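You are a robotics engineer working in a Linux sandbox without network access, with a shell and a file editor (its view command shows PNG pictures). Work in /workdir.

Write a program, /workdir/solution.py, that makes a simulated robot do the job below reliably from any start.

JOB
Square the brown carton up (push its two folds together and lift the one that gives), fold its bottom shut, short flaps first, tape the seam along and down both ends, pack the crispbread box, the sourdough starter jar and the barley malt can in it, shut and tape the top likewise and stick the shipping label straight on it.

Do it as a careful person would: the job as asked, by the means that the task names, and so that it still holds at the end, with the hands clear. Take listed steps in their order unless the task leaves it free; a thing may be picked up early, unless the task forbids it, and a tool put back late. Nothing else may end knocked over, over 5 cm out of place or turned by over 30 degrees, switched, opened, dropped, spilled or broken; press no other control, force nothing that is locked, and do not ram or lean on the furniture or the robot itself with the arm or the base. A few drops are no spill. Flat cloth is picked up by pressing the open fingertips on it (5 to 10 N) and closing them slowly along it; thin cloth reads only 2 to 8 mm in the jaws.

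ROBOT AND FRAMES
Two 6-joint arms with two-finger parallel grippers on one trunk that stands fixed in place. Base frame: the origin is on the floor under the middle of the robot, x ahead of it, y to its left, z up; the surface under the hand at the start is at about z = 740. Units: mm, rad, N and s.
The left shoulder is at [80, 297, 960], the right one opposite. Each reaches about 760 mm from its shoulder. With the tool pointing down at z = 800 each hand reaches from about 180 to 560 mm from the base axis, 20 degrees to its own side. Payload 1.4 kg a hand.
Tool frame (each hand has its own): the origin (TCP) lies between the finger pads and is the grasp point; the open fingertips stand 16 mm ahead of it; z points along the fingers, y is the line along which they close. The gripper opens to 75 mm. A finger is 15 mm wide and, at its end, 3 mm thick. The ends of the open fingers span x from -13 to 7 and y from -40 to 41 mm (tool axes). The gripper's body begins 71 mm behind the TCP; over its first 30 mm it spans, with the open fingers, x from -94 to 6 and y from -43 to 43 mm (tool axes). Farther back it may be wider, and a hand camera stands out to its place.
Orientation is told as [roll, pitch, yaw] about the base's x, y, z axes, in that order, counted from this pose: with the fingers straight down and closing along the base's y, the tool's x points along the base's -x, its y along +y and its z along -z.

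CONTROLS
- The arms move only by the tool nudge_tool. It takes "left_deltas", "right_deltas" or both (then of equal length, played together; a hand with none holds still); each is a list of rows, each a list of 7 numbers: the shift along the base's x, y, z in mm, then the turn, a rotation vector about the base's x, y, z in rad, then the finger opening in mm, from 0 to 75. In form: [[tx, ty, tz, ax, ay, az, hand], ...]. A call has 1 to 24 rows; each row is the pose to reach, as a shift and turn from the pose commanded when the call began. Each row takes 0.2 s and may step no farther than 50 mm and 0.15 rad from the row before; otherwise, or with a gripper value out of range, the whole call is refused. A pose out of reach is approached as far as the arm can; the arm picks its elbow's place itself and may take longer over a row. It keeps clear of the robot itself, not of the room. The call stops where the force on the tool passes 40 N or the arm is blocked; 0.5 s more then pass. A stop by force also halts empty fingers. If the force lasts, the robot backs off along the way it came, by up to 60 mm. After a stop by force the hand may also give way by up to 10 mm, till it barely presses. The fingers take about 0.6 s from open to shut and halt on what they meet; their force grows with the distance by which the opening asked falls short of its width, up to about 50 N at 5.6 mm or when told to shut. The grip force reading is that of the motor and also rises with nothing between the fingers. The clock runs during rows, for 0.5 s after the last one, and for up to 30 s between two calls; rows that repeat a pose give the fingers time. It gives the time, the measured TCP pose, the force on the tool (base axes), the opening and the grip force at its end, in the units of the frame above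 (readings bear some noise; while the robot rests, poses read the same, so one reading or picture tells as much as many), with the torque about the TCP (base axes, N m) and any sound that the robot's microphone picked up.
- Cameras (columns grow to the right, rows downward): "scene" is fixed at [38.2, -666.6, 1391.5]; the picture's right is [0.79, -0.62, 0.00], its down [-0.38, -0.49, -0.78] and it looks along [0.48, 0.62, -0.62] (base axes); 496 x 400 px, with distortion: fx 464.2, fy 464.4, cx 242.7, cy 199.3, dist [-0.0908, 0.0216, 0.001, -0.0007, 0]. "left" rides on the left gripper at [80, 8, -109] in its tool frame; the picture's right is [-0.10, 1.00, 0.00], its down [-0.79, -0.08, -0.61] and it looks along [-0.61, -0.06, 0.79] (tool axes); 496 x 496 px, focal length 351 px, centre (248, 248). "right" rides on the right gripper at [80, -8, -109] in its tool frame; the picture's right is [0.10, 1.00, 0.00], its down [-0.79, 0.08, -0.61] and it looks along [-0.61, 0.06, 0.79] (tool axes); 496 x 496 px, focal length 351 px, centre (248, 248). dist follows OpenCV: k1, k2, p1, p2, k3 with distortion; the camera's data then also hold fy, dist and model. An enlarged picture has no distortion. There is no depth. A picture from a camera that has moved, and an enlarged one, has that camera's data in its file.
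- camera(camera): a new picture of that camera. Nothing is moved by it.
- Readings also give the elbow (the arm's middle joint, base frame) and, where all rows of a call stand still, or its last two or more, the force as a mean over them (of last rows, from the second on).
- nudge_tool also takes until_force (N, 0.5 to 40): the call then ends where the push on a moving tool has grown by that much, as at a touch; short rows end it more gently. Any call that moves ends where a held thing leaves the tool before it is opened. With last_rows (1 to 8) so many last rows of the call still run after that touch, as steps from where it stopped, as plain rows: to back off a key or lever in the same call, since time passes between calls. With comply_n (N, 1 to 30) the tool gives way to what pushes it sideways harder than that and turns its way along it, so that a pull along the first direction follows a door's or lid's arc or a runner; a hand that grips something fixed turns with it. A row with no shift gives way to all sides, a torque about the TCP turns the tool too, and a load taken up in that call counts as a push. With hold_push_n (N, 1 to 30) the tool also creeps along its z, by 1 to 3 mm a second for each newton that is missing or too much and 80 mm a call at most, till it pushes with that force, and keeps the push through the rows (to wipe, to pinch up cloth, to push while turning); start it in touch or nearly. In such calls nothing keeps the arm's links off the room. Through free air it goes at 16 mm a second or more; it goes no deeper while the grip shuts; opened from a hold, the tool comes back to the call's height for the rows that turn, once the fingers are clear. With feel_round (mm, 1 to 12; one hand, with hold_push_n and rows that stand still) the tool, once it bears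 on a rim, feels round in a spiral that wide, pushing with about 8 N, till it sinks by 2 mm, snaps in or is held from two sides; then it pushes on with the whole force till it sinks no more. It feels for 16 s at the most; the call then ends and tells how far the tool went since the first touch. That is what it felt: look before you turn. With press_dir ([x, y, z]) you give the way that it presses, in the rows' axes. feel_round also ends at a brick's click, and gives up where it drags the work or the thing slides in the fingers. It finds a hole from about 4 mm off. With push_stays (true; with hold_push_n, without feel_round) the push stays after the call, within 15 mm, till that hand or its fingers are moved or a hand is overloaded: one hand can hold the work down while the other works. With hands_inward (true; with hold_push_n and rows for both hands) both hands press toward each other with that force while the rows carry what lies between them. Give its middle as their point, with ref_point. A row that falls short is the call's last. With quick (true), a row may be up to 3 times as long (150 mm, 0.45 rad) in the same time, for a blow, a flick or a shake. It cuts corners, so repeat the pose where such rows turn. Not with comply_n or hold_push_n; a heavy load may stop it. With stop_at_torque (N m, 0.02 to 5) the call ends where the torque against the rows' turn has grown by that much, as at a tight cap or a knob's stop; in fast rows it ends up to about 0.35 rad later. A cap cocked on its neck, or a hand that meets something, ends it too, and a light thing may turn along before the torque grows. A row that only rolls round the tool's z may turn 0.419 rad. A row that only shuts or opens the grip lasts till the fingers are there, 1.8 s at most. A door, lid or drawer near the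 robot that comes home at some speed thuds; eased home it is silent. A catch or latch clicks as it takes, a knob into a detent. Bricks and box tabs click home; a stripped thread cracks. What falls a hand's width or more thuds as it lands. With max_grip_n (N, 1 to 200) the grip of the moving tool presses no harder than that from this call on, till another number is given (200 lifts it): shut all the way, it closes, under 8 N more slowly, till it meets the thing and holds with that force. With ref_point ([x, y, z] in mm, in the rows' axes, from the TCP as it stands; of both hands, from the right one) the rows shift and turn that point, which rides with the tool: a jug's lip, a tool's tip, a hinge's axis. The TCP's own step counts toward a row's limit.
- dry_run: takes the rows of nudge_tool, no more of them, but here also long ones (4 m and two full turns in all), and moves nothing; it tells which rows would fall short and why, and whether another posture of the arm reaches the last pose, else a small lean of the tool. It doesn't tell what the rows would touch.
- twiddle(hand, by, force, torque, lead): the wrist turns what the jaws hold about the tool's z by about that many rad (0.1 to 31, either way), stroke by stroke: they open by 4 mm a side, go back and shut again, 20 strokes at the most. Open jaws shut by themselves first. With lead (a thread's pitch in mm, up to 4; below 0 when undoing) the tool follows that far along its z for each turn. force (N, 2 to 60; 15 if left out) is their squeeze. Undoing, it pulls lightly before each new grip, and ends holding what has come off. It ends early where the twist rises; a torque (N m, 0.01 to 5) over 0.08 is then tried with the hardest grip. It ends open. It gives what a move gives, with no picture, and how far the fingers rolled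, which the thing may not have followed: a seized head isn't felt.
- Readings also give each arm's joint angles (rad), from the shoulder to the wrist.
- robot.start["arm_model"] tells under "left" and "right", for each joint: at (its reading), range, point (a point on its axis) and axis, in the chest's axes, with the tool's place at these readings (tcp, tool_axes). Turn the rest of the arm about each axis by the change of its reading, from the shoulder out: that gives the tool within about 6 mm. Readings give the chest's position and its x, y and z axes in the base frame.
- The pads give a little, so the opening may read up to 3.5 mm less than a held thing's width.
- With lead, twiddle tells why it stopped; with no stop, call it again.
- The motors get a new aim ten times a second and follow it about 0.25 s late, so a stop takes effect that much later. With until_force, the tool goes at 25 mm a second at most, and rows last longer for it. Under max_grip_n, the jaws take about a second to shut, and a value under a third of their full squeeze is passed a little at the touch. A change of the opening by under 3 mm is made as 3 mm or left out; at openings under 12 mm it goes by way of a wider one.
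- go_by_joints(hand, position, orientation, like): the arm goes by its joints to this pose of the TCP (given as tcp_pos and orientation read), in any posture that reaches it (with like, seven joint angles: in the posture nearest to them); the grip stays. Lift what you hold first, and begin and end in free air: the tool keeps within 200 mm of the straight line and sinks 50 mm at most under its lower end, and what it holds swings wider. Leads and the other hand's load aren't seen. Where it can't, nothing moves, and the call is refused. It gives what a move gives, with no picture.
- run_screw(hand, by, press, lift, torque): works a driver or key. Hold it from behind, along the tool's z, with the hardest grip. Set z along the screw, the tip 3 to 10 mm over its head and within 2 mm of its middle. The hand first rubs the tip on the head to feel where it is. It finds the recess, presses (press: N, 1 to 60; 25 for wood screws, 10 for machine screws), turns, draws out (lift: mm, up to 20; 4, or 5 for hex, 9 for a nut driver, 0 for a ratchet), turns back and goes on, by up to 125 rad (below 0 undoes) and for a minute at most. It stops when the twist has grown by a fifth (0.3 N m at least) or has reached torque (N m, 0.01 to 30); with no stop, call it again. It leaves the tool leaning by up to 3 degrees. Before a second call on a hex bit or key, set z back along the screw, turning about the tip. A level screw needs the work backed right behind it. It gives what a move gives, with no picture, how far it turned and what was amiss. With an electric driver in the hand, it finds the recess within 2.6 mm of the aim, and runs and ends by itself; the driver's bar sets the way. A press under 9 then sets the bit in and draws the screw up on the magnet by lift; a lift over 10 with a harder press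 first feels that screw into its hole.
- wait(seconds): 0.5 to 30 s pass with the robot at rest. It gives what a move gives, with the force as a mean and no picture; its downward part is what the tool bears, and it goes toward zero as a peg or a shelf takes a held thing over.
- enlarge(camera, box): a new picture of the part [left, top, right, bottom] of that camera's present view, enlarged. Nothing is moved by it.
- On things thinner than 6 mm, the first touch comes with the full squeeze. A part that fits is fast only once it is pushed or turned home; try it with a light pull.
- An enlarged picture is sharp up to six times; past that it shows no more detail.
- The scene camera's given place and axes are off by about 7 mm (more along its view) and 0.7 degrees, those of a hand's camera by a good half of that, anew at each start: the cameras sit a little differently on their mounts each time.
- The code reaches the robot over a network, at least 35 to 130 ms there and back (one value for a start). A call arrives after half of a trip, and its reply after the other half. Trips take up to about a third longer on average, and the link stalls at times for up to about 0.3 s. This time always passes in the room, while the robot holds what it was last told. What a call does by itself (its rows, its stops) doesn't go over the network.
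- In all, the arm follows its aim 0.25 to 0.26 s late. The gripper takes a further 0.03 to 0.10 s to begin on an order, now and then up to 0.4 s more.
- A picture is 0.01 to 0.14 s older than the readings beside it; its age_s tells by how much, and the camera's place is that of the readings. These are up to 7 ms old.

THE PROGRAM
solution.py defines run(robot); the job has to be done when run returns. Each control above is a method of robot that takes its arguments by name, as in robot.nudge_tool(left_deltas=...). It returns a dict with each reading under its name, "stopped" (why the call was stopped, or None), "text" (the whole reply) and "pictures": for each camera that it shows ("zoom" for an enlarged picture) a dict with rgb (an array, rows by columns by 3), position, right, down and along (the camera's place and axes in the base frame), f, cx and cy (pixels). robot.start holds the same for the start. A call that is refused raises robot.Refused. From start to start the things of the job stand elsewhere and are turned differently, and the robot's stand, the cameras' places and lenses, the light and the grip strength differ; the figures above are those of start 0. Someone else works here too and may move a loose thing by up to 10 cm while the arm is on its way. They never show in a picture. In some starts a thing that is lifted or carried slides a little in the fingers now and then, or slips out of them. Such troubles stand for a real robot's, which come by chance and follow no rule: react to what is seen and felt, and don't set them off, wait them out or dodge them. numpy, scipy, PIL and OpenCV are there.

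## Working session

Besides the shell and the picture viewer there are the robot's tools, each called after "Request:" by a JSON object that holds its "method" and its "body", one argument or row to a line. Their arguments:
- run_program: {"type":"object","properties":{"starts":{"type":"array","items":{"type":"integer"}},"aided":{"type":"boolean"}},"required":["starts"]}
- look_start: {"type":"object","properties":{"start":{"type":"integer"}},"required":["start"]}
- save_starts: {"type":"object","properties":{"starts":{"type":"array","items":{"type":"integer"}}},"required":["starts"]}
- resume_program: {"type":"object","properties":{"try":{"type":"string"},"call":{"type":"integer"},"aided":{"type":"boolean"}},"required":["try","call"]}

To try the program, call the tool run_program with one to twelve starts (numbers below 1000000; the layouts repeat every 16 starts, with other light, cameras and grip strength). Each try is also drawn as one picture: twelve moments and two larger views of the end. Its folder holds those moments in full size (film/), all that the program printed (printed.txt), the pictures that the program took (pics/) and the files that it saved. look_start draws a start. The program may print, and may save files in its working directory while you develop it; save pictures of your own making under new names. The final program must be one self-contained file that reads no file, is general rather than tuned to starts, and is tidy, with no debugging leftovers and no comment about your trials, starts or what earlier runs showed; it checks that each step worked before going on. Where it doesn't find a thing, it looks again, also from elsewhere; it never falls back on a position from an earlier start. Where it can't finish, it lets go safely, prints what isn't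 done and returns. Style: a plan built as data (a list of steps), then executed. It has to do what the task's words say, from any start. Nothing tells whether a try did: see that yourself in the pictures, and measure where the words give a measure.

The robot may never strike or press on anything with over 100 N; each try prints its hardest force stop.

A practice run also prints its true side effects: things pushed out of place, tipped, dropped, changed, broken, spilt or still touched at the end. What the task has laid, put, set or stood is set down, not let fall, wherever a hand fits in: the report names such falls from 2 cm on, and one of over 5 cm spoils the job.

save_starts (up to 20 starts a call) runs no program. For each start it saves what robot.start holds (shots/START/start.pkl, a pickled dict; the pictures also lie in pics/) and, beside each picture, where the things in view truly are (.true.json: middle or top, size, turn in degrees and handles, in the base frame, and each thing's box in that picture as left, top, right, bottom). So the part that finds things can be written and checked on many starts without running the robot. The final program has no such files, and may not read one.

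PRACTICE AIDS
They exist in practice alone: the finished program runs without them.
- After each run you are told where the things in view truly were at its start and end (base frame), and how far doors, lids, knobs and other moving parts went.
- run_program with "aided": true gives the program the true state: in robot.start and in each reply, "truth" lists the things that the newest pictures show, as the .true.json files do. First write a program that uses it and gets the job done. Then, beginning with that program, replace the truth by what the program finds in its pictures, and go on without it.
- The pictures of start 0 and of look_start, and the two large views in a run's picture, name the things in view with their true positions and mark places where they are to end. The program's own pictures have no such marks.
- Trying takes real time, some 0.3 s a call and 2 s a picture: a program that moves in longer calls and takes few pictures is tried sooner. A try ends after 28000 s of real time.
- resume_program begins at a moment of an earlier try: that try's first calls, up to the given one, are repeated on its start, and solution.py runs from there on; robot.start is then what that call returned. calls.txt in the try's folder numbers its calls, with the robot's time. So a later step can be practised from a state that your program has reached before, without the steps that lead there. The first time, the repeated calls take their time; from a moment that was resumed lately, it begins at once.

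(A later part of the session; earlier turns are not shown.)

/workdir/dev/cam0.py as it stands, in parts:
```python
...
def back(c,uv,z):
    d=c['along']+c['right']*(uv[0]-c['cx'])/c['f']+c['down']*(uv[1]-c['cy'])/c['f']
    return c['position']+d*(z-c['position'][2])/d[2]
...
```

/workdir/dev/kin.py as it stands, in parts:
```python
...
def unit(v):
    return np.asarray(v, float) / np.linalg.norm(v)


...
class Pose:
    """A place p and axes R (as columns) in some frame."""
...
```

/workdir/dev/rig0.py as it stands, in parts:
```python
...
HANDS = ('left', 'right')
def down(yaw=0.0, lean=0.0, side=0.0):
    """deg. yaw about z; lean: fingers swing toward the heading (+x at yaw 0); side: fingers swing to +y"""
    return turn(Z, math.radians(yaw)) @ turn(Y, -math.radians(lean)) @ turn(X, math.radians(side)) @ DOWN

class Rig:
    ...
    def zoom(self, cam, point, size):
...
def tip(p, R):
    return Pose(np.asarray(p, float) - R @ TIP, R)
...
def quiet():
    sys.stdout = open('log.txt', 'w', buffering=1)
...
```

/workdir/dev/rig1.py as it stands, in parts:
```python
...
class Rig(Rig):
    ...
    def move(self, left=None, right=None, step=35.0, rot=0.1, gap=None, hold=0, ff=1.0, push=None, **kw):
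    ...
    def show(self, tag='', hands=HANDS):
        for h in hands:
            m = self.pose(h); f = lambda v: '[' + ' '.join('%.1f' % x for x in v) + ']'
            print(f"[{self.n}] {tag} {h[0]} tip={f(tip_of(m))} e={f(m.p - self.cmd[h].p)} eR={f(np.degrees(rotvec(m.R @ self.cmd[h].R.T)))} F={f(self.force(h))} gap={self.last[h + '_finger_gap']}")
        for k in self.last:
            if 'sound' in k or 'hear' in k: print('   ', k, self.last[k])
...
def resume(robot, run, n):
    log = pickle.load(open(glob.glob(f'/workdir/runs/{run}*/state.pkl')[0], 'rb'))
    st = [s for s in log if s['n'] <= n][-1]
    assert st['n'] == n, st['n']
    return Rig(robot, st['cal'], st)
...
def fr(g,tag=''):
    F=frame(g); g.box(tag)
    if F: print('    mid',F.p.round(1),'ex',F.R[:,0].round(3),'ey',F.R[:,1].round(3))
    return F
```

```bash
cd /workdir; cat dev/kin.py; cat dev/rig0.py; cat dev/rig1.py
```

```text
import math
import numpy as np
from scipy.spatial.transform import Rotation

X, Y, Z = np.eye(3)
DOWN = np.diag([-1.0, 1.0, -1.0])
SIDE = {'left': 1.0, 'right': -1.0}
JOINT_RANGE = np.array([[-2.583, 3.019], [-1.536, 2.059], [0.035, 3.054],
                        [-1.536, 1.536], [0.035, 3.107], [-2.059, 2.059]])
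UPPER_ARM, FOREARM, FOREARM_BEND = 264.0, math.hypot(245.0, 60.0), math.atan2(60.0, 245.0)


def vec(*values):
    return np.array(values, float)


def unit(v):
    return np.asarray(v, float) / np.linalg.norm(v)


def turn(axis, angle):
    """Rotation matrix about a unit axis."""
    x, y, z = axis
    c, s = math.cos(angle), math.sin(angle)
    k = 1.0 - c
    return np.array([[c + x * x * k, x * y * k - z * s, x * z * k + y * s],
                     [x * y * k + z * s, c + y * y * k, y * z * k - x * s],
                     [x * z * k - y * s, y * z * k + x * s, c + z * z * k]])


def rotvec(matrix):
    return Rotation.from_matrix(matrix).as_rotvec()


def from_rotvec(v):
    angle = math.sqrt(v[0] * v[0] + v[1] * v[1] + v[2] * v[2])
    return turn(np.asarray(v) / angle, angle) if angle > 1e-12 else np.eye(3)


def wrap(angle):
    return (angle + math.pi) % (2 * math.pi) - math.pi


class Pose:
    """A place p and axes R (as columns) in some frame."""

    def __init__(self, p=(0, 0, 0), R=None):
        self.p = np.array(p, float)
        self.R = np.eye(3) if R is None else np.array(R, float)

    def __mul__(self, other):
        return Pose(self.p + self.R @ other.p, self.R @ other.R)

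    def __call__(self, points):
        return np.asarray(points, float) @ self.R.T + self.p

    def inv(self):
        return Pose(-self.R.T @ self.p, self.R.T)

    def shifted(self, shift):
        return Pose(self.p + shift, self.R)

    def turned(self, axis, angle, about=None):
        q = turn(axis, angle)
        about = self.p if about is None else np.asarray(about, float)
        return Pose(about + q @ (self.p - about), q @ self.R)

    def toward(self, other, share):
        return Pose(self.p + share * (other.p - self.p),
                    from_rotvec(share * rotvec(other.R @ self.R.T)) @ self.R)


def tool_axes(along, back):
    """Tool axes with z along the fingers and x (the camera's side) as near to `back` as can be."""
    z = unit(along)
    x = unit(np.asarray(back, float) - z * np.dot(back, z))
    return np.column_stack([x, np.cross(z, x), z])


def arm_frames(hand, q):
    """Shoulder, elbow, two wrist points and the tool pose at the six joint angles q."""
    s = SIDE[hand]
    plane = turn(Z, -s * q[0])
    shoulder = vec(60, 300 * s, 960) + plane @ vec(20, 0, 0)
    upper = plane @ turn(Y, q[1])
    elbow = shoulder + upper @ vec(0, 0, UPPER_ARM)
    fore = upper @ turn(Y, q[2] - math.pi / 2)
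    wrist = elbow + fore @ vec(245, 0, 60)
    link = fore @ turn(Y, q[3] - math.pi / 2)
    centre = wrist + link @ vec(0, 0, -74)
    axes = link @ turn(X, s * (q[4] - math.pi / 2)) @ turn(Z, s * q[5]) @ DOWN
    return shoulder, elbow, wrist, centre, Pose(centre + axes @ vec(44, 0, 166.3), axes)


def joints_for(hand, pose):
    """Six joint angles (elbow up) for a tool pose, and the least room (rad) to a joint's end."""
    s = SIDE[hand]
    centre = pose.p - pose.R @ vec(44, 0, 166.3) - vec(60, 300 * s, 960)
    heading = math.atan2(centre[1], centre[0])
    local = turn(Z, -heading) @ pose.R
    sideways = math.asin(max(-1.0, min(1.0, local[1, 2])))
    pitch = math.atan2(-local[0, 2], -local[2, 2])
    rest = (turn(Y, pitch) @ turn(X, sideways)).T @ local @ DOWN
    roll = math.atan2(rest[1, 0], rest[0, 0])
    out = math.hypot(centre[0], centre[1]) - 20 + 74 * math.sin(pitch)
    up = centre[2] + 74 * math.cos(pitch)
    span = math.hypot(out, up)
    cosine = (span ** 2 - UPPER_ARM ** 2 - FOREARM ** 2) / (2 * UPPER_ARM * FOREARM)
    bend = math.acos(max(-1.0, min(1.0, cosine)))
    shoulder = math.atan2(out, up) - math.atan2(FOREARM * math.sin(bend), UPPER_ARM + FOREARM * math.cos(bend))
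    elbow = bend + FOREARM_BEND
    q = vec(-s * heading, shoulder, elbow, wrap(pitch + math.pi - shoulder - elbow),
            math.pi / 2 + s * sideways, s * roll)
    room = min(np.min(q - JOINT_RANGE[:, 0]), np.min(JOINT_RANGE[:, 1] - q), bend - 0.15)
    return q, (room if cosine < 1 else -0.15 - (cosine - 1))
from kin import *
import json, pickle, time, cv2
np.set_printoptions(precision=2, suppress=True, linewidth=170)
HANDS = ('left', 'right')

def down(yaw=0.0, lean=0.0, side=0.0):
    """deg. yaw about z; lean: fingers swing toward the heading (+x at yaw 0); side: fingers swing to +y"""
    return turn(Z, math.radians(yaw)) @ turn(Y, -math.radians(lean)) @ turn(X, math.radians(side)) @ DOWN

class Rig:
    def __init__(self, robot, state=None):
        self.robot = robot
        self.last = robot.start
        self.truth = {}
        self.note(robot.start)
        self.cmd = {h: self.pose(h) for h in HANDS}
        self.gap = {h: float(np.clip(robot.start[h + '_finger_gap'], 0, 75)) for h in HANDS}
        self.n = 0
        self.log = []
        if state:
            for h in HANDS:
                self.cmd[h] = Pose(*state['cmd'][h]); self.gap[h] = state['gap'][h]
    def note(self, r):
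        if 'left_tcp_pos' in r: self.last = r
        self.seen = set()
        for t in r.get('truth', []) or []:
            self.truth[t['name'].replace('brown carton ', '')] = t; self.seen.add(t['name'].replace('brown carton ', ''))
    def call(self, name, **kw):
        r = getattr(self.robot, name)(**kw)
        self.n += 1
        self.note(r)
        for l in r['text'].split('\n'):
            if name not in ('camera', 'enlarge') and not l.startswith(('clock', 'left_', 'right_', 'chest', 'right joints allow', 'left joints allow', 'truth')) and l.strip(): print('  >>', l[:200])
        return r
    def save(self):
        self.log.append(dict(n=self.n, cmd={h: (self.cmd[h].p, self.cmd[h].R) for h in HANDS}, gap=dict(self.gap), truth=dict(self.truth),
             last={k: v for k, v in self.last.items() if k != 'pictures'}))
        pickle.dump(self.log, open('state.pkl', 'wb'))
    def pose(self, h):
        return Pose(self.last[h + '_tcp_pos'], Rotation.from_euler('xyz', self.last[h + '_orientation']).as_matrix() @ DOWN)
    def force(self, h): return np.array(self.last[h + '_wrist_force'])
    def move(self, left=None, right=None, step=40.0, rot=0.13, gap=None, hold=0, **kw):
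        paths = {h: (p if isinstance(p, list) else [p]) for h, p in (('left', left), ('right', right)) if p is not None}
        for h, g in (gap or {}).items():
            self.gap[h] = g
            paths.setdefault(h, [self.cmd[h]])
        n = max(len(p) for p in paths.values())
        for h in paths: paths[h] = paths[h] + [paths[h][-1]] * (n - len(paths[h]))
        rows = {h: [] for h in paths}
        prev = {h: self.cmd[h] for h in paths}
        for i in range(n):
            k = max(1, max(math.ceil(max(np.linalg.norm(paths[h][i].p - prev[h].p) / step, np.linalg.norm(rotvec(paths[h][i].R @ prev[h].R.T)) / rot) - 1e-6) for h in paths))
            for h in paths:
                rows[h] += [prev[h].toward(paths[h][i], (j + 1) / k) for j in range(k)]
                prev[h] = paths[h][i]
        for h in rows:
            rows[h] += [rows[h][-1]] * hold
            room = min(joints_for(h, p)[1] for p in rows[h])
            if room < 0: print('  !! out of reach', h, round(room, 3))
        total = len(next(iter(rows.values())))
        for a in range(0, total, 24):
            args = {}
            for h in rows:
                args[h + '_deltas'] = [[*map(float, p.p - self.cmd[h].p), *map(float, rotvec(p.R @ self.cmd[h].R.T)), float(self.gap[h])] for p in rows[h][a:a + 24]]
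            r = self.call('nudge_tool', **args, **kw)
            if r['stopped']:
                print('  stopped:', r['stopped'])
                for h in rows: self.cmd[h] = self.pose(h)
                self.save()
                return r
            for h in rows: self.cmd[h] = rows[h][a:a + 24][-1]
            self.save()
        return r
    def grip(self, h, g, hold=3, **kw):
        return self.move(gap={h: g}, hold=hold, **kw)
    def joints(self, h, pose):
        q = joints_for(h, pose)[0]
        r = self.call('go_by_joints', hand=h, position=list(map(float, pose.p)), orientation=list(map(float, Rotation.from_matrix(pose.R @ DOWN).as_euler('xyz'))), like=list(map(float, np.insert(q, 2, 0))))
        self.cmd[h] = pose if not r['stopped'] else self.pose(h)
        if r['stopped']: print('  stopped:', r['stopped'])
        self.save()
        return r
    def pic(self, cam):
        r = self.call('camera', camera=cam); self.save()
        return r['pictures'][cam]
    def zoom(self, cam, point, size):
        p = self.robot.start['pictures'].get(cam) if cam == 'scene' else None
        if cam == 'scene':
            p = p or self.scene
            d = np.asarray(point, float) - p['position']; z = d @ p['along']
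            u, v = p['cx'] + p['f'] * (d @ p['right']) / z, p['cy'] + p['f'] * (d @ p['down']) / z
            s = size / 2 * p['f'] / z; W, H = 496, 400
        else:
            u, v = point; s = size / 2; W = H = 496
        box = [int(max(0, u - s)), int(max(0, v - s)), int(min(W, u + s)), int(min(H, v + s))]
        r = self.call('enlarge', camera=cam, box=box); self.save()
        return r['pictures']['zoom']
    def show(self, tag='', hands=HANDS):
        for h in hands:
            m = self.pose(h)
            print(f"[{self.n}] t={self.last['clock']:.1f} {tag} {h[0]} p={m.p} e={m.p - self.cmd[h].p} eR={np.degrees(rotvec(m.R @ self.cmd[h].R.T))} F={self.force(h)} T={np.array(self.last[h + '_torque'])} gap={self.last[h + '_finger_gap']}/{self.last[h + '_gripper_force']}")
        for k in self.last:
            if 'sound' in k or 'hear' in k: print('   ', k, self.last[k])
    def box(self, tag=''):
        t = self.truth
        s = ' '.join(f"{''.join(w[0] for w in k.split())}={t[k]['now']:.0f}{'' if k in self.seen else '?'}" for k in sorted(t) if 'now' in t[k] and ('flap' in k or 'wall' in k))
        c = t.get('brown carton', {})
        print(f"[{self.n}] {tag} carton {c.get('centre')} yaw {c.get('yaw')} tilt {c.get('tilt')}{'' if 'brown carton' in self.seen else '?'} | {s}")

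TIP = vec(-3, 0, 16)
def tip(p, R):
    return Pose(np.asarray(p, float) - R @ TIP, R)
def tip_of(pose): return pose(TIP)
def resume(robot, run, n):
    import glob
    log = pickle.load(open(glob.glob(f'/workdir/runs/{run}*/state.pkl')[0], 'rb'))
    st = [s for s in log if s['n'] <= n][-1]
    g = Rig(robot, st); g.n = n
    t = dict(st['truth']); t.update(g.truth); g.truth = t
    g.scene = pickle.load(open(f"/workdir/shots/{int(glob.glob(f'/workdir/runs/{run}*')[0].split('start')[1].split('_')[0])%16}/start.pkl", 'rb'))['pictures']['scene']
    return g

import builtins, sys
def quiet():
    sys.stdout = open('log.txt', 'w', buffering=1)
def cam_in_tool(hand):
    s = SIDE[hand]
    cam = np.column_stack([[-0.1035 * s, 0.9946, 0], [-0.787, -0.0819 * s, -0.6115], [-0.608, -0.0633 * s, 0.7912]])
    u, _, vt = np.linalg.svd(cam)
    return Pose((80, 8 * s, -109), u @ vt)
from rig0 import *
import glob
DEAD = vec(6, 18.5, 17, 28, 21, 22) / 1000
def weight_torque(h, q):
    def V(q):
        sh, el, wr, ce, T = arm_frames(h, q)
        return 9.81e-3*(1.47*(sh[2]+el[2])/2+0.98*(el[2]+wr[2])/2+0.47*wr[2]+0.40*ce[2]+0.37*T((-44,0,-130))[2]+0.5*T((-35,0,-80))[2])
    v0 = V(q)
    return np.array([-(V(q+e*1e-5)-v0)/1e-5 for e in np.eye(6)])
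KP = vec(80, 80, 80, 10, 10, 10)
FLEX = vec(0, 2.0, 2.0, 5, 5, 0) / 1000
class Rig(Rig):
    def __init__(self, robot, cal, state=None):
        self.robot = robot; self.last = robot.start; self.truth = {}; self.note(robot.start)
        self.cal = pickle.load(open(f'/workdir/dev/cal_{cal}.pkl', 'rb')); self.calname = cal
        self.scene = pickle.load(open(f'/workdir/shots/{cal}/start.pkl', 'rb'))['pictures']['scene']
        self.carry = {h: (0.0, np.zeros(3)) for h in HANDS}; self.mem = {}
        self.aim = {h: self.read(h) for h in HANDS}
        self.cmd = {h: self.pose(h) for h in HANDS}
        self.slack = {h: np.zeros(6) for h in HANDS}
        self.gap = {h: 75.0 for h in HANDS}
        self.n = 0; self.log = []; self.load = {h: np.zeros(6) for h in HANDS}
        if state:
            self.n = state['n']; t = dict(state['truth']); t.update(self.truth); self.truth = t
            for h in HANDS:
                self.cmd[h] = Pose(*state['cmd'][h]); self.aim[h] = Pose(*state['aim'][h]); self.gap[h] = state['gap'][h]; self.slack[h] = state['slack'][h]
            self.load = state.get('load', self.load); self.carry = state.get('carry', self.carry); self.mem = state.get('mem', {})
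    def save(self):
        self.log.append(dict(n=self.n, cal=self.calname, cmd={h: (self.cmd[h].p, self.cmd[h].R) for h in HANDS}, aim={h: (self.aim[h].p, self.aim[h].R) for h in HANDS}, slack=dict(self.slack), load=dict(self.load), carry=dict(self.carry), mem=dict(self.mem), gap=dict(self.gap), truth=dict(self.truth), last={k: v for k, v in self.last.items() if k != 'pictures'}))
        pickle.dump(self.log, open('state.pkl', 'wb'))
    def q(self, h): return np.delete(self.last[h + '_joint angles'], 2)
    def read(self, h): return Pose(self.last[h + '_tcp_pos'], Rotation.from_euler('xyz', self.last[h + '_orientation']).as_matrix() @ DOWN)
    def held(self, h, q):
        W, c = self.carry[h]
        if not W: return np.zeros(6)
        return jac(h, q).T @ np.r_[W * Z, np.cross(arm_frames(h, q)[-1].R @ c, W * Z) / 1000]
    def bias(self, h, q): return self.cal[h][:6] / 1000 + FLEX * (weight_torque(h, q) - self.held(h, q))
    def pose(self, h):
        q = joints_for(h, self.read(h))[0]
        return arm_frames(h, q + self.bias(h, q))[-1]
    def move(self, left=None, right=None, step=35.0, rot=0.1, gap=None, hold=0, ff=1.0, push=None, **kw):
        paths = {h: (p if isinstance(p, list) else [p]) for h, p in (('left', left), ('right', right)) if p is not None}
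        still = set()
        for h, g in (gap or {}).items():
            self.gap[h] = g
            if h not in paths: paths[h] = [self.cmd[h]]; still.add(h)
        load0 = dict(self.load)
        for h, f in (push or {}).items():
            paths.setdefault(h, [self.cmd[h]]); still.discard(h)
            at = paths[h][-1].R @ TIP if len(f) == 3 else None
            self.load[h] = np.r_[f, np.cross(at, f) / 1000] if len(f) == 3 else np.array(f, float)
        n = max(len(p) for p in paths.values())
        for h in paths: paths[h] = paths[h] + [paths[h][-1]] * (n - len(paths[h]))
        rows = {h: [] for h in paths}; prev = {h: self.cmd[h] for h in paths}
        for i in range(n):
            k = max(1, max(math.ceil(max(np.linalg.norm(paths[h][i].p - prev[h].p) / step, np.linalg.norm(rotvec(paths[h][i].R @ prev[h].R.T)) / rot) - 1e-6) for h in paths))
            for h in paths:
                rows[h] += [prev[h].toward(paths[h][i], (j + 1) / k) for j in range(k)]; prev[h] = paths[h][i]
        aims = {}; slacks = {}
        for h in rows:
            rows[h] += [rows[h][-1]] * hold
            aims[h] = []; slacks[h] = []; s = self.slack[h].copy(); q0 = joints_for(h, self.cmd[h])[0]; worst = 1
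            for i, P in enumerate(rows[h]):
                w = load0[h] + (self.load[h] - load0[h]) * (i + 1) / len(rows[h])
                q, room = joints_for(h, P); s = np.clip(s + (q - q0) / 0.002, -1, 1); q0 = q
                qc = q - self.bias(h, q) + self.held(h, q) / KP + ff * s * DEAD + (jac(h, q).T @ w / KP if w.any() else 0)
                worst = min(worst, room + 1 if room > -0.14 else room, np.min(qc - JOINT_RANGE[:, 0]), np.min(JOINT_RANGE[:, 1] - qc))
                qc = np.clip(qc, JOINT_RANGE[:, 0] + 0.01, JOINT_RANGE[:, 1] - 0.01)
                aims[h].append(self.aim[h] if h in still else arm_frames(h, qc)[-1]); slacks[h].append(s)
            if worst < 0: print('  !! out of reach', h, round(worst, 3), 'q', q)
        seq = []; prev = dict(self.aim)
        for i in range(len(next(iter(rows.values())))):
            k = max(1, max(math.ceil(max(np.linalg.norm(aims[h][i].p - prev[h].p) / 49, np.linalg.norm(rotvec(aims[h][i].R @ prev[h].R.T)) / 0.147)) for h in rows))
            for j in range(k): seq.append((i, {h: prev[h].toward(aims[h][i], (j + 1) / k) for h in rows}))
            prev = {h: aims[h][i] for h in rows}
        for a in range(0, len(seq), 24):
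            part = seq[a:a + 24]
            args = {h + '_deltas': [[*map(float, p[h].p - self.aim[h].p), *map(float, rotvec(p[h].R @ self.aim[h].R.T)), float(self.gap[h])] for _, p in part] for h in rows}
            r = self.call('nudge_tool', **args, **kw)
            if r['stopped']:
                print('  stopped:', r['stopped'])
                for h in rows: self.aim[h] = self.read(h); self.cmd[h] = self.pose(h); self.slack[h] = np.zeros(6); self.load[h] = np.zeros(6)
                self.save(); return r
            i = part[-1][0]
            for h in rows: self.aim[h] = part[-1][1][h]; self.cmd[h] = rows[h][i]; self.slack[h] = slacks[h][i]
            self.save()
        return r
    def joints(self, h, pose):
        q = joints_for(h, pose)[0]; s = np.clip((q - joints_for(h, self.pose(h))[0]) / 0.01, -1, 1)
        qc = np.clip(q - self.bias(h, q) + self.held(h, q) / KP + s * DEAD, JOINT_RANGE[:, 0] + 0.03, JOINT_RANGE[:, 1] - 0.03); A = arm_frames(h, qc)[-1]
        r = self.call('go_by_joints', hand=h, position=list(map(float, A.p)), orientation=list(map(float, Rotation.from_matrix(A.R @ DOWN).as_euler('xyz'))), like=list(map(float, np.insert(qc, 2, 0))))
        self.aim[h] = A; self.cmd[h] = pose; self.slack[h] = s
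        if r['stopped']: print('  stopped:', r['stopped']); self.aim[h] = self.read(h); self.cmd[h] = self.pose(h)
        self.save(); return r
    def show(self, tag='', hands=HANDS):
        for h in hands:
            m = self.pose(h); f = lambda v: '[' + ' '.join('%.1f' % x for x in v) + ']'
            print(f"[{self.n}] {tag} {h[0]} tip={f(tip_of(m))} e={f(m.p - self.cmd[h].p)} eR={f(np.degrees(rotvec(m.R @ self.cmd[h].R.T)))} F={f(self.force(h))} gap={self.last[h + '_finger_gap']}")
        for k in self.last:
            if 'sound' in k or 'hear' in k: print('   ', k, self.last[k])
    def box(self, tag=''):
        t = self.truth
        s = ' '.join(f"{''.join(w[0] for w in k.split())}={t[k]['now']:.0f}{'' if k in self.seen else '?'}" for k in sorted(t) if 'now' in t[k] and ('flap' in k or 'wall' in k))
        c = t.get('brown carton', {})
        print(f"[{self.n}] {tag} C{c.get('centre')} y{c.get('yaw')} t{c.get('tilt')}{'' if 'brown carton' in self.seen else '?'} | {s}".replace('.0', ''))
def resume(robot, run, n):
    log = pickle.load(open(glob.glob(f'/workdir/runs/{run}*/state.pkl')[0], 'rb'))
    st = [s for s in log if s['n'] <= n][-1]
    assert st['n'] == n, st['n']
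    return Rig(robot, st['cal'], st)
def jac(h,q):
    T=arm_frames(h,q)[-1]; J=[]
    for e in np.eye(6):
        U=arm_frames(h,q+e*1e-5)[-1]; J.append(np.r_[(U.p-T.p)/1000,rotvec(U.R@T.R.T)]/1e-5)
    return np.array(J).T

def qerr(g,h): return (joints_for(h,g.pose(h))[0]-joints_for(h,g.cmd[h])[0])*1000

ROLLER=vec(140,-47,0)
def grasp(alpha,ug=-75,B=False,w=0):
    a=math.radians(alpha); z=vec(math.sin(a),0,-math.cos(a)); x=vec(-math.cos(a),0,-math.sin(a))*(-1 if B else 1)
    return Pose((ug,-18.3,w),tool_axes(z,x))
def gun_at(p,s,th):
    t=math.radians(th); u=math.cos(t)*s+math.sin(t)*Z; w=np.cross(Z,s); R=np.column_stack([u,np.cross(w,u),w])
    return Pose(p-R@ROLLER,R)
def heading(d): return turn(Z,math.radians(d))@X
def tr(g,*keys):
    for k in g.truth:
        if any(x in k for x in keys): print('   ',k,{a:b for a,b in g.truth[k].items() if a not in('name','box')},'' if k in g.seen else '(old)')
def look(g,h,point,size):
    C=g.pose(h)*cam_in_tool(h); d=C.inv()(point); return g.zoom(h,(248+351*d[0]/d[2],248+351*d[1]/d[2]),size*351/d[2])
def at_point(P,local,f): return np.r_[f,np.cross(P.R@local,f)/1000]
def jpath(h,*poses):
    qs=[p if isinstance(p,np.ndarray) else joints_for(h,p)[0] for p in poses]; out=[]
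    for a,b in zip(qs,qs[1:]):
        n=max(1,int(np.ceil(np.abs(b-a).max()/0.07))); out+=[arm_frames(h,a+(b-a)*(i+1)/n)[-1] for i in range(n)]
    return out
def frame(g):
    """carton frame from the truth: origin at the tube's middle, x left->right wall, y bottom->top, z front->back"""
    t=g.truth; k=[k for k in ('back wall','left wall','right wall') if k in g.seen]
    if not k: return None
    ey=-unit(t[k[0]]['axis']); ex=None
    for f,sg in (('back bottom flap',1),('front bottom flap',-1),('back top flap',-1),('front top flap',1)):
        if f in g.seen: ex=sg*unit(t[f]['axis'])
    if ex is None: return None
    ex=unit(ex-ey*(ex@ey)); R=np.column_stack([ex,ey,np.cross(ex,ey)])
    a=math.radians(t[k[0]]['now'] if k[0]!='back wall' else 180-t[k[0]]['now'])
    off={'back wall':vec(75*math.cos(a),0,75*math.sin(a)+1.75),'left wall':vec(-111.75,0,0),'right wall':vec(111.75,0,0)}[k[0]]
    return Pose(vec(*t[k[0]]['centre'])-R@off,R)
def fr(g,tag=''):
    F=frame(g); g.box(tag)
    if F: print('    mid',F.p.round(1),'ex',F.R[:,0].round(3),'ey',F.R[:,1].round(3))
    return F
```

Request:
{"method": "resume_program", "body": {
  "try": "025_start4",
  "call": 43,
  "aided": true
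}}

```text
start 4: the program ran to its end; ended at 121 s after 12 calls; force stops 0; side effects: none; picture: runs/026_start4/film.png
truly, at the start (base frame, mm): crispbread box middle [374.0, 374.0, 773.0], turned -178.0 degrees; brown carton inside top [400.0, 75.0, 818.0], turned -90.0 degrees; sourdough starter jar middle [333.0, -216.0, 776.0], turned -179.0 degrees; barley malt can middle [304.0, -420.0, 775.0], turned 76.0 degrees; shipping label middle [520.0, 345.0, 815.0], turned -90.0 degrees; brown carton back bottom flap middle [356.0, -75.0, 751.0], turned to 0.0 degrees (shut 90.0, open 0.0); brown carton front bottom flap middle [356.0, 75.0, 742.0], turned to 0.0 degrees (shut 90.0, open 0.0); brown carton back wall middle [445.0, -75.0, 751.0], turned to 178.0 degrees (shut 90.0, open 0.0); brown carton left bottom flap middle [360.0, 110.0, 748.0], turned to 0.0 degrees (shut 90.0, open 0.0); brown carton left wall middle [445.0, 110.0, 748.0], turned to 2.0 degrees (shut 90.0, open 0.0); brown carton back top flap middle [534.0, -75.0, 751.0], turned to 0.0 degrees (shut 90.0, open 0.0); brown carton left top flap middle [530.0, 110.0, 748.0], turned to 0.0 degrees (shut 90.0, open 0.0); brown carton front top flap middle [534.0, 75.0, 742.0], turned to 0.0 degrees (shut 90.0, open 0.0); label feeder middle [546.0, 345.0, 777.0], turned -90.0 degrees; bakery door lever middle [139.0, 586.0, 1021.0], turned to -0.0 degrees (shut 0.0, open 40.0)
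truly, at the end (base frame, mm): crispbread box middle [374.0, 374.0, 773.0], turned -178.0 degrees; sourdough starter jar middle [333.0, -216.0, 776.0], turned -179.0 degrees; barley malt can middle [304.0, -420.0, 775.0], turned 76.0 degrees; shipping label middle [520.0, 345.0, 815.0], turned -90.0 degrees; brown carton left top flap middle [382.0, 123.0, 819.0], turned to 0.0 degrees (shut 90.0, open 0.0); brown carton right top flap middle [390.0, -101.0, 819.0], turned to -0.0 degrees (shut 90.0, open 0.0); brown carton back top flap middle [390.0, 12.0, 895.0], turned to 0.1 degrees (shut 90.0, open 0.0); brown carton right wall middle [305.0, -104.0, 819.0], turned to 90.2 degrees (shut 90.0, open 0.0); brown carton left wall middle [297.0, 120.0, 819.0], turned to 90.2 degrees (shut 90.0, open 0.0); brown carton back wall middle [301.0, 8.0, 895.0], turned to 89.8 degrees (shut 90.0, open 0.0); brown carton right bottom flap middle [220.0, -106.0, 818.0], turned to 1.2 degrees (shut 90.0, open 0.0); brown carton left bottom flap middle [212.0, 117.0, 819.0], turned to -0.0 degrees (shut 90.0, open 0.0); brown carton front top flap middle [390.0, 11.0, 743.0], turned to 1.1 degrees (shut 90.0, open 0.0); brown carton back bottom flap middle [212.0, 5.0, 895.0], turned to 0.1 degrees (shut 90.0, open 0.0); label feeder middle [546.0, 345.0, 777.0], turned -90.0 degrees; brown carton front bottom flap middle [212.0, 5.0, 742.0], turned to 0.1 degrees (shut 90.0, open 0.0)
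truly, parts that move: brown carton back bottom flap turns from 90 (shut) to 0 (open) degrees: 0 at the start, 0 to 0.1 on the way, 0.1 at the end; brown carton front bottom flap turns from 90 (shut) to 0 (open) degrees: 0 at the start, 0 to 0.2 on the way, 0.1 at the end; brown carton back wall turns from 90 (shut) to 0 (open) degrees: 178 at the start, 45 to 178 on the way, 89.8 at the end; brown carton left bottom flap turns from 90 (shut) to 0 (open) degrees: 0 at the start, 0 to 0 on the way, -0 at the end; brown carton left wall turns from 90 (shut) to 0 (open) degrees: 2 at the start, 2 to 135 on the way, 90.2 at the end; brown carton back top flap turns from 90 (shut) to 0 (open) degrees: 0 at the start, 0 to 0.1 on the way, 0.1 at the end; brown carton left top flap turns from 90 (shut) to 0 (open) degrees: 0 at the start, 0 to 0 on the way, 0 at the end; brown carton front top flap turns from 90 (shut) to 0 (open) degrees: 0 at the start, 0 to 1.1 on the way, 1.1 at the end
```

```bash
cd /workdir; dev/l; rm -f tmp/a.png; dev/mont.py last c=3
```

```text
/workdir/runs/026_start4
[45]  l tip=[407.7 221.5 817.3] e=[-7.1 1.9 -3.7] eR=[-0.4 1.8 0.9] F=[0.5 1.7 2.4] gap=0.0
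[45]  r tip=[385.5 -50.7 816.4] e=[-5.3 -4.2 -4.6] eR=[-0.5 1.4 -0.4] F=[-0.1 -1.1 3.4] gap=0.0
[45]  C[437, 81, 742] y-95 t0 | bbf=0 btf=0 bw=88 fbf=0? ftf=0? lbf=0 ltf=0 lw=92 rbf=-0 rtf=-0 rw=92
    mid [437.8  83.4 818.3] ex [-0.09 -1.    0.  ] ey [ 1.   -0.09 -0.  ]
[46]  l tip=[411.6 200.3 818.8] e=[-1.5 0.7 0.4] eR=[-0.7 0.6 0.5] F=[0.2 7.4 3.1] gap=0.0
[46]  r tip=[397.5 -22.7 826.2] e=[4.6 3.7 7.5] eR=[1.5 -1.3 -0.1] F=[-3.7 -8.8 2.4] gap=0.0
[46]  C[441, 82, 742] y-95 t0 | bbf=0 btf=0 bw=88 fbf=0? ftf=0? lbf=0 ltf=0 lw=92 rbf=-0 rtf=-0 rw=92
    mid [441.8  84.4 818.3] ex [-0.09 -1.    0.  ] ey [ 1.   -0.09 -0.  ]
[48]  l tip=[399.8 183.1 849.5] e=[-0.2 -0.2 -0.6] eR=[-0.7 0.2 -0.2] F=[-0.3 5.1 -4.4] gap=0.0
[48]  r tip=[399.5 -40.8 847.1] e=[-0.5 2.7 -3.0] eR=[-0.2 -0.6 0.4] F=[-1.1 -2.8 -3.9] gap=0.0
[48]  C[424, 68, 759] y-92 t8 | bbf=0 btf=0 bw=89 fbf=0? ftf=0? lbf=0 ltf=0 lw=91 rbf=-0 rtf=-0 rw=91
    mid [434.2  69.3 835. ] ex [-0.03 -1.    0.  ] ey [ 0.99 -0.03 -0.14]
[49]  l tip=[400.4 152.3 889.6] e=[0.3 -1.2 -0.5] eR=[-0.4 -0.5 0.4] F=[-5.2 4.8 -0.8] gap=0.0
[49]  r tip=[400.9 -71.1 890.8] e=[0.8 2.3 0.7] eR=[0.1 -1.1 0.7] F=[-5.4 -3.4 -0.3] gap=0.0
[49]  C[397, 36, 798] y-92 t26 | bbf=0 btf=0 bw=90 fbf=0? ftf=0? lbf=0 ltf=0 lw=90 rbf=-0 rtf=-0 rw=90
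    mid [430.9  38.  867.8] ex [-0.03 -1.    0.02] ey [ 0.9  -0.04 -0.43]
[50]  l tip=[401.6 121.1 921.3] e=[1.4 -2.3 1.1] eR=[-0.6 -0.6 0.1] F=[-5.3 5.3 -1.5] gap=0.0
[50]  r tip=[400.3 -101.4 919.3] e=[0.2 2.1 -0.8] eR=[0.1 -0.8 0.3] F=[-6.3 -4.1 -2.1] gap=0.0
[50]  C[362, 7, 836] y-92 t48 | bbf=0 btf=0 bw=90 fbf=0? ftf=0? lbf=0 ltf=0 lw=90 rbf=-0 rtf=-0 rw=90
    mid [419.1   6.6 887.5] ex [-0.04 -1.    0.02] ey [ 0.67 -0.04 -0.74]
[51]  l tip=[401.8 111.4 925.0] e=[1.6 -2.0 -0.1] eR=[-0.8 -0.5 0.5] F=[-6.5 5.1 -2.4] gap=0.0
[51]  r tip=[401.2 -111.2 924.2] e=[1.0 2.2 -0.9] eR=[0.3 -1.0 0.4] F=[-6.5 -3.3 -1.6] gap=0.0
[51]  C[352, -2, 846] y-92 t55 | bbf=0 btf=0 bw=90 fbf=0? ftf=0? lbf=0 ltf=0 lw=90 rbf=-0 rtf=-0 rw=90
    mid [415.   -3.  890.2] ex [-0.04 -1.    0.02] ey [ 0.57 -0.04 -0.82]
[53]  l tip=[394.4 109.3 904.8] e=[-5.4 -3.8 9.6] eR=[-1.6 1.3 0.6] F=[0.0 6.7 4.9] gap=0.0
[53]  r tip=[395.6 -112.5 904.4] e=[-4.2 0.8 9.2] eR=[0.9 0.4 0.4] F=[-0.4 -5.4 4.5] gap=0.0
[53]  C[338, -4, 843] y-92 t59 | bbf=0 btf=0 bw=88 fbf=0 ftf=0? lbf=0 ltf=0 lw=92 rbf=-0 rtf=-0 rw=92
    mid [404.   -3.4 881.9] ex [-0.03 -1.    0.  ] ey [ 0.51 -0.02 -0.86]
[54]  C[301, 8, 742] y-88 t0 | bbf=0 btf=0 bw=90 fbf=0? ftf=1 lbf=-0 ltf=0 lw=90 rbf=1 rtf=-0 rw=90
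    mid [301.    7.7 818.3] ex [ 0.04 -1.    0.  ] ey [ 1.    0.04 -0.  ]
41.12561082839966
/workdir/runs/026_start4 3 (1488, 394)
```

View /workdir/runs/026_start4/film.png

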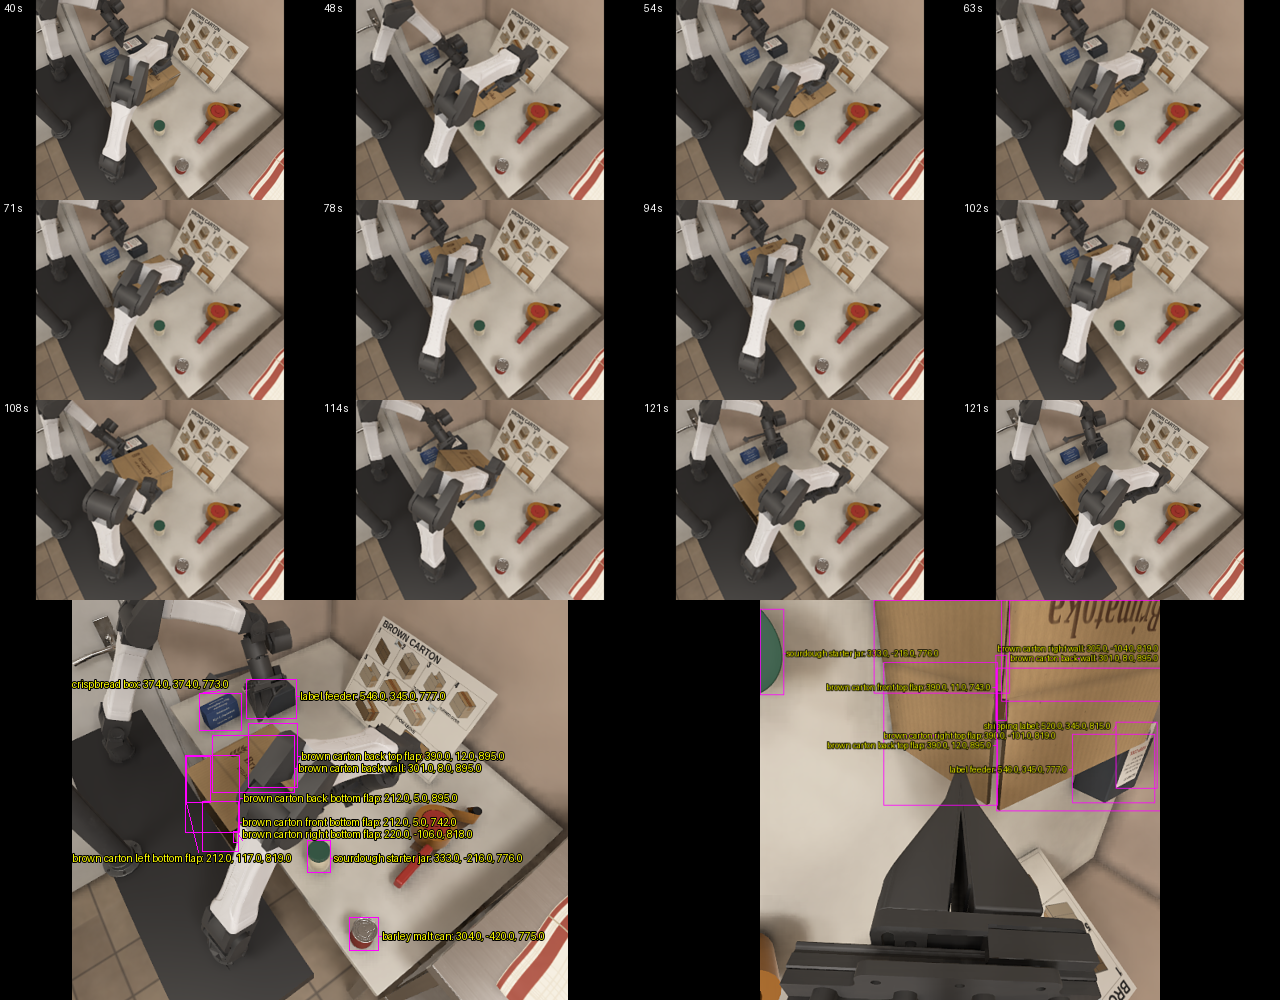

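```bash
cd /workdir
cat > solution.py <<'E'
import sys; sys.path.insert(0,'/workdir/dev')
from rig1 import *
def run(robot):
    quiet(); g=resume(robot,'025',43); t0=time.time()
    a=vec(0.09,1,0); a=unit(a); c=vec(437.8,83.4,818.3)-35*np.cross(a,Z)
    def both(p,pitch,out,a=a,side=35): 
        yaw=math.degrees(math.atan2(-a[0],a[1])); return {h:tip(p+a*SIDE[h]*(113.5+out),down(yaw,pitch,-SIDE[h]*side)) for h in HANDS}
    def path(L): return {h:[x[h] for x in L] for h in HANDS}
    g.move(**both(c+Z*130,40,25),gap={'right':0})
    g.move(**both(c+Z*3,40,20),step=20)
    g.move(**both(c,40,0),push={'left':-5*a,'right':5*a},step=4,hold=2)
    g.move(**path([both(vec(x,y,z),p,0,Y) for x,y,z,p in ((400,70,850,30),(380,40,890,15),(360,10,920,0),(345,0,930,-10))]),step=12,push={'left':-5*Y,'right':5*Y}); fr(g)
    e=vec(362,0,740)
    def arc(d): t=math.radians(d); return e-160*vec(math.cos(t),0,-math.sin(t))+78.5*vec(math.sin(t),0,math.cos(t))
    for d in (60,70,80,90):
        g.move(**both(arc(d),-10,0,Y),step=6,push={'left':-5*Y-1.5*Z,'right':5*Y-1.5*Z}); g.show(); fr(g)
    g.move(**both(arc(90),-10,25,Y),push={'left':vec(0,0,0),'right':vec(0,0,0)},step=5); F=fr(g); g.zoom('scene',(445,0,830),600)
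    F=F or Pose((440,0,865))
    if robot.start.get('truth') is None: m=vec(440,0,865)
    else: m=F.p
    def fold(phi,r=45,side=35,pitch=15,out=4):
        t=math.radians(phi); p=vec(m[0]-20,m[1],912.5+r*math.cos(t)+out*math.sin(t)); return both(p,pitch,-3.5-r*math.sin(t)+out*math.cos(t),Y,side)
    g.move(**fold(0,out=25)); g.show()
    for phi,s in ((15,35),(30,35),(60,35),(90,30)):
        g.move(**fold(phi,side=s),step=8); g.show(); fr(g)
    g.zoom('scene',(445,0,900),500)
    g.move(**path([fold(60),fold(30),fold(0)]),step=10); fr(g)
    g.move(**path([fold(30),fold(60),fold(90,side=30),fold(110,side=22),fold(130,side=15)]),step=10); g.show(); fr(g)
    g.move(**path([fold(110,side=22),fold(90,side=30),fold(60),fold(30),fold(0)]),step=10); fr(g)
    g.zoom('scene',(445,0,900),500)
    print(time.time()-t0)
E
dev/mock
```

```text
mock ok, sim s 33
```

Request:
{"method": "resume_program", "body": {
  "try": "025_start4",
  "call": 43,
  "aided": true
}}

```text
start 4: the program ran to its end; ended at 138 s after 20 calls; force stops 0; side effects: none; picture: runs/027_start4/film.png
truly, at the start (base frame, mm): crispbread box middle [374.0, 374.0, 773.0], turned -178.0 degrees; brown carton inside top [400.0, 75.0, 818.0], turned -90.0 degrees; sourdough starter jar middle [333.0, -216.0, 776.0], turned -179.0 degrees; barley malt can middle [304.0, -420.0, 775.0], turned 76.0 degrees; shipping label middle [520.0, 345.0, 815.0], turned -90.0 degrees; brown carton back bottom flap middle [356.0, -75.0, 751.0], turned to 0.0 degrees (shut 90.0, open 0.0); brown carton front bottom flap middle [356.0, 75.0, 742.0], turned to 0.0 degrees (shut 90.0, open 0.0); brown carton back wall middle [445.0, -75.0, 751.0], turned to 178.0 degrees (shut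 90.0, open 0.0); brown carton left bottom flap middle [360.0, 110.0, 748.0], turned to 0.0 degrees (shut 90.0, open 0.0); brown carton left wall middle [445.0, 110.0, 748.0], turned to 2.0 degrees (shut 90.0, open 0.0); brown carton back top flap middle [534.0, -75.0, 751.0], turned to 0.0 degrees (shut 90.0, open 0.0); brown carton left top flap middle [530.0, 110.0, 748.0], turned to 0.0 degrees (shut 90.0, open 0.0); brown carton front top flap middle [534.0, 75.0, 742.0], turned to 0.0 degrees (shut 90.0, open 0.0); label feeder middle [546.0, 345.0, 777.0], turned -90.0 degrees; bakery door lever middle [139.0, 586.0, 1021.0], turned to -0.0 degrees (shut 0.0, open 40.0)
truly, at the end (base frame, mm): brown carton middle [344.0, -2.0, 866.0], turned -91.0 degrees; crispbread box middle [374.0, 374.0, 773.0], turned -178.0 degrees; sourdough starter jar middle [333.0, -216.0, 776.0], turned -179.0 degrees; barley malt can middle [304.0, -420.0, 775.0], turned 76.0 degrees; shipping label middle [520.0, 345.0, 815.0], turned -90.0 degrees; brown carton left bottom flap middle [420.0, 74.0, 933.0], turned to 59.2 degrees (shut 90.0, open 0.0); brown carton right bottom flap middle [421.0, -85.0, 934.0], turned to 56.5 degrees (shut 90.0, open 0.0); brown carton left wall middle [422.0, 107.0, 866.0], turned to 87.9 degrees (shut 90.0, open 0.0); brown carton right wall middle [419.0, -117.0, 866.0], turned to 87.9 degrees (shut 90.0, open 0.0); brown carton front bottom flap middle [344.0, -2.0, 955.0], turned to 0.2 degrees (shut 90.0, open 0.0); brown carton back bottom flap middle [497.0, -9.0, 955.0], turned to 0.0 degrees (shut 90.0, open 0.0); brown carton left top flap middle [422.0, 107.0, 782.0], turned to 0.0 degrees (shut 90.0, open 0.0); brown carton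 right top flap middle [419.0, -117.0, 782.0], turned to -0.0 degrees (shut 90.0, open 0.0); brown carton back wall middle [497.0, -9.0, 866.0], turned to 92.1 degrees (shut 90.0, open 0.0); brown carton front top flap middle [344.0, -2.0, 778.0], turned to 0.3 degrees (shut 90.0, open 0.0); brown carton back top flap middle [496.0, -8.0, 778.0], turned to 1.5 degrees (shut 90.0, open 0.0)
truly, parts that move: brown carton back bottom flap turns from 90 (shut) to 0 (open) degrees: 0 at the start, 0 to 0 on the way, 0 at the end; brown carton front bottom flap turns from 90 (shut) to 0 (open) degrees: 0 at the start, 0 to 0.2 on the way, 0.2 at the end; brown carton back wall turns from 90 (shut) to 0 (open) degrees: 178 at the start, 87.5 to 178 on the way, 92.1 at the end; brown carton left bottom flap turns from 90 (shut) to 0 (open) degrees: 0 at the start, 0 to 115.9 on the way, 59.2 at the end; brown carton left wall turns from 90 (shut) to 0 (open) degrees: 2 at the start, 2 to 92.5 on the way, 87.9 at the end; brown carton back top flap turns from 90 (shut) to 0 (open) degrees: 0 at the start, 0 to 2.6 on the way, 1.5 at the end; brown carton left top flap turns from 90 (shut) to 0 (open) degrees: 0 at the start, 0 to 0 on the way, 0 at the end; brown carton front top flap turns from 90 (shut) to 0 (open) degrees: 0 at the start, -0.9 to 3.1 on the way, 0.3 at the end
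```

```bash
cd /workdir; dev/l; rm -f tmp/a.png; dev/mont.py last c=3
```

```text
/workdir/runs/027_start4
[47]  C[281, -4, 862] y-92 t69 | bbf=0 btf=0 bw=88 fbf=0? ftf=0 lbf=0 ltf=0 lw=92 rbf=-0 rtf=-0 rw=92
    mid [353.1  -3.2 888.3] ex [-0.04 -1.    0.03] ey [ 0.35 -0.04 -0.94]
[48]  l tip=[350.3 110.4 919.6] e=[0.3 -2.8 1.6] eR=[-1.1 -0.5 -0.4] F=[-0.4 3.8 3.8] gap=0.0
[48]  r tip=[350.0 -113.0 916.3] e=[0.1 0.4 -1.6] eR=[0.5 -0.4 0.8] F=[-0.2 -3.3 2.6] gap=0.0
[48]  C[270, -2, 864] y-90 t79 | bbf=0 btf=0 bw=90 fbf=0? ftf=3 lbf=0 ltf=0 lw=90 rbf=-0 rtf=-0 rw=90
    mid [345.8  -2.5 878.7] ex [ 0. -1.  0.] ey [ 0.2  -0.   -0.98]
[49]  l tip=[378.6 111.2 915.1] e=[-2.3 -2.1 -2.2] eR=[-1.0 0.2 -0.9] F=[-6.2 4.2 -1.5] gap=0.0
[49]  r tip=[377.4 -111.9 914.4] e=[-3.5 1.6 -2.8] eR=[0.3 0.2 0.6] F=[-6.8 -4.2 -2.0] gap=0.0
[49]  C[295, 0, 866] y-91 t82 | bbf=0 btf=0 bw=91 fbf=0? ftf=1 lbf=0 ltf=0 lw=89 rbf=-0 rtf=-0 rw=89
    mid [371.   -2.3 876.2] ex [-0.01 -1.    0.01] ey [ 0.14 -0.01 -0.99]
[50]  l tip=[408.5 110.9 909.2] e=[-2.9 -2.4 -2.1] eR=[-0.7 -0.1 -1.0] F=[-7.7 4.2 -2.2] gap=0.0
[50]  r tip=[408.7 -112.2 909.4] e=[-2.7 1.3 -1.8] eR=[0.3 0.1 0.6] F=[-7.0 -3.9 -1.3] gap=0.0
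[50]  C[322, -1, 867] y-91 t86 | bbf=0 btf=0 bw=91 fbf=0? ftf=1 lbf=0 ltf=0 lw=89 rbf=-0 rtf=-0 rw=89
    mid [399.4  -2.2 872.4] ex [-0.01 -1.    0.01] ey [ 0.06 -0.01 -1.  ]
[51]  l tip=[433.8 111.4 901.9] e=[-6.5 -2.0 1.8] eR=[-0.4 0.5 -0.9] F=[-8.9 4.1 0.3] gap=0.0
[51]  r tip=[435.1 -111.0 902.4] e=[-5.2 2.5 2.4] eR=[0.2 0.6 0.8] F=[-9.1 -3.3 -0.7] gap=0.0
[51]  C[344, 0, 866] y-90 t90 | bbf=0 btf=3 bw=91 fbf=0? ftf=1 lbf=0 ltf=0 lw=89 rbf=-0 rtf=-0 rw=89
    mid [421.3  -1.7 866. ] ex [-0.01 -1.    0.  ] ey [-0. -0. -1.]
[52]  C[344, 0, 866] y-90 t90 | bbf=0 btf=2 bw=91 fbf=0? ftf=1 lbf=0 ltf=0 lw=89 rbf=-0 rtf=-0 rw=89
    mid [421.3  -1.7 866. ] ex [-0.01 -1.    0.  ] ey [-0. -0. -1.]
[54]  l tip=[398.3 134.4 956.9] e=[-2.9 1.0 -0.4] eR=[0.0 1.0 0.4] F=[4.7 0.4 2.4] gap=0.0
[54]  r tip=[398.9 -136.8 957.3] e=[-2.2 -0.2 -0.1] eR=[0.2 0.9 -0.1] F=[4.6 -1.7 2.3] gap=0.0
[55]  l tip=[399.8 108.2 954.0] e=[-1.6 7.3 -2.7] eR=[1.3 0.7 1.2] F=[-5.5 4.0 -0.5] gap=0.0
[55]  r tip=[401.9 -110.7 955.0] e=[0.5 -6.5 -1.8] eR=[-1.1 0.3 -1.1] F=[-5.7 -4.2 -1.1] gap=0.0
[55]  C[344, -2, 866] y-90 t90 | bbf=0 btf=2? bw=91 fbf=0 ftf=1 lbf=4 ltf=0 lw=89 rbf=4 rtf=-0 rw=89
    mid [421.3  -3.5 866. ] ex [-0.01 -1.    0.  ] ey [-0. -0. -1.]
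[56]  l tip=[401.4 103.3 952.5] e=[-0.0 13.3 -0.6] eR=[2.1 0.3 1.7] F=[-1.4 5.8 3.7] gap=0.0
[56]  r tip=[402.7 -105.6 953.8] e=[1.2 -12.4 0.6] eR=[-1.7 -0.0 -1.5] F=[-0.5 -5.5 4.8] gap=0.0
[56]  C[346, -2, 866] y-90 t90 | bbf=0 btf=2? bw=91 fbf=0 ftf=0 lbf=10 ltf=0 lw=89 rbf=11 rtf=-0 rw=89
    mid [422.3  -3.5 866. ] ex [-0.01 -1.    0.  ] ey [-0. -0. -1.]
[57]  l tip=[404.9 91.1 942.6] e=[3.2 18.9 4.6] eR=[2.8 -0.2 2.6] F=[-0.3 7.2 6.5] gap=0.0
[57]  r tip=[405.8 -93.8 940.9] e=[4.1 -18.3 2.8] eR=[-2.7 -0.6 -2.2] F=[0.4 -7.3 5.7] gap=0.0
[57]  C[347, -2, 866] y-90 t90 | bbf=0 btf=2? bw=91 fbf=0 ftf=-1 lbf=34 ltf=0 lw=89 rbf=35 rtf=-0 rw=89
    mid [424.3  -3.5 866. ] ex [-0.01 -1.    0.  ] ey [-0. -0. -1.]
[58]  l tip=[404.5 77.3 923.9] e=[2.9 13.5 7.6] eR=[1.2 -0.4 2.0] F=[-0.1 7.6 7.9] gap=0.0
[58]  r tip=[406.3 -80.5 923.7] e=[4.6 -13.4 7.3] eR=[-1.1 -0.8 -1.5] F=[-0.2 -5.9 6.5] gap=0.0
[58]  C[347, -2, 866] y-90 t90 | bbf=0 btf=2? bw=91 fbf=0 ftf=-1 lbf=78 ltf=0 lw=89 rbf=74 rtf=-0 rw=89
    mid [424.3  -3.5 866. ] ex [-0.01 -1.    0.  ] ey [-0. -0. -1.]
[60]  C[343, -2, 866] y-91 t90 | bbf=0 btf=2? bw=92 fbf=0 ftf=1 lbf=38 ltf=0 lw=88 rbf=36 rtf=-0 rw=88
    mid [420.3  -4.7 866. ] ex [-0.01 -1.    0.  ] ey [-0. -0. -1.]
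[61]  l tip=[403.2 66.2 899.0] e=[1.7 -4.6 12.1] eR=[-2.1 -1.0 0.2] F=[-5.1 3.3 2.0] gap=0.0
[61]  r tip=[404.3 -70.1 899.3] e=[2.8 3.9 12.3] eR=[2.3 -0.9 -0.0] F=[-5.1 -3.3 3.1] gap=0.0
[61]  C[344, -2, 866] y-91 t90 | bbf=0 btf=2? bw=92 fbf=0 ftf=-0 lbf=116 ltf=0 lw=88 rbf=110 rtf=-0 rw=88
    mid [421.3  -5.7 866. ] ex [-0.01 -1.    0.  ] ey [-0. -0. -1.]
[62]  C[344, -2, 866] y-91 t90 | bbf=0 btf=2? bw=92 fbf=0 ftf=0 lbf=59 ltf=0 lw=88 rbf=56 rtf=-0 rw=88
    mid [420.3  -5.5 866. ] ex [-0.01 -1.    0.  ] ey [-0. -0. -1.]
66.20667481422424
/workdir/runs/027_start4 3 (1488, 394)
```

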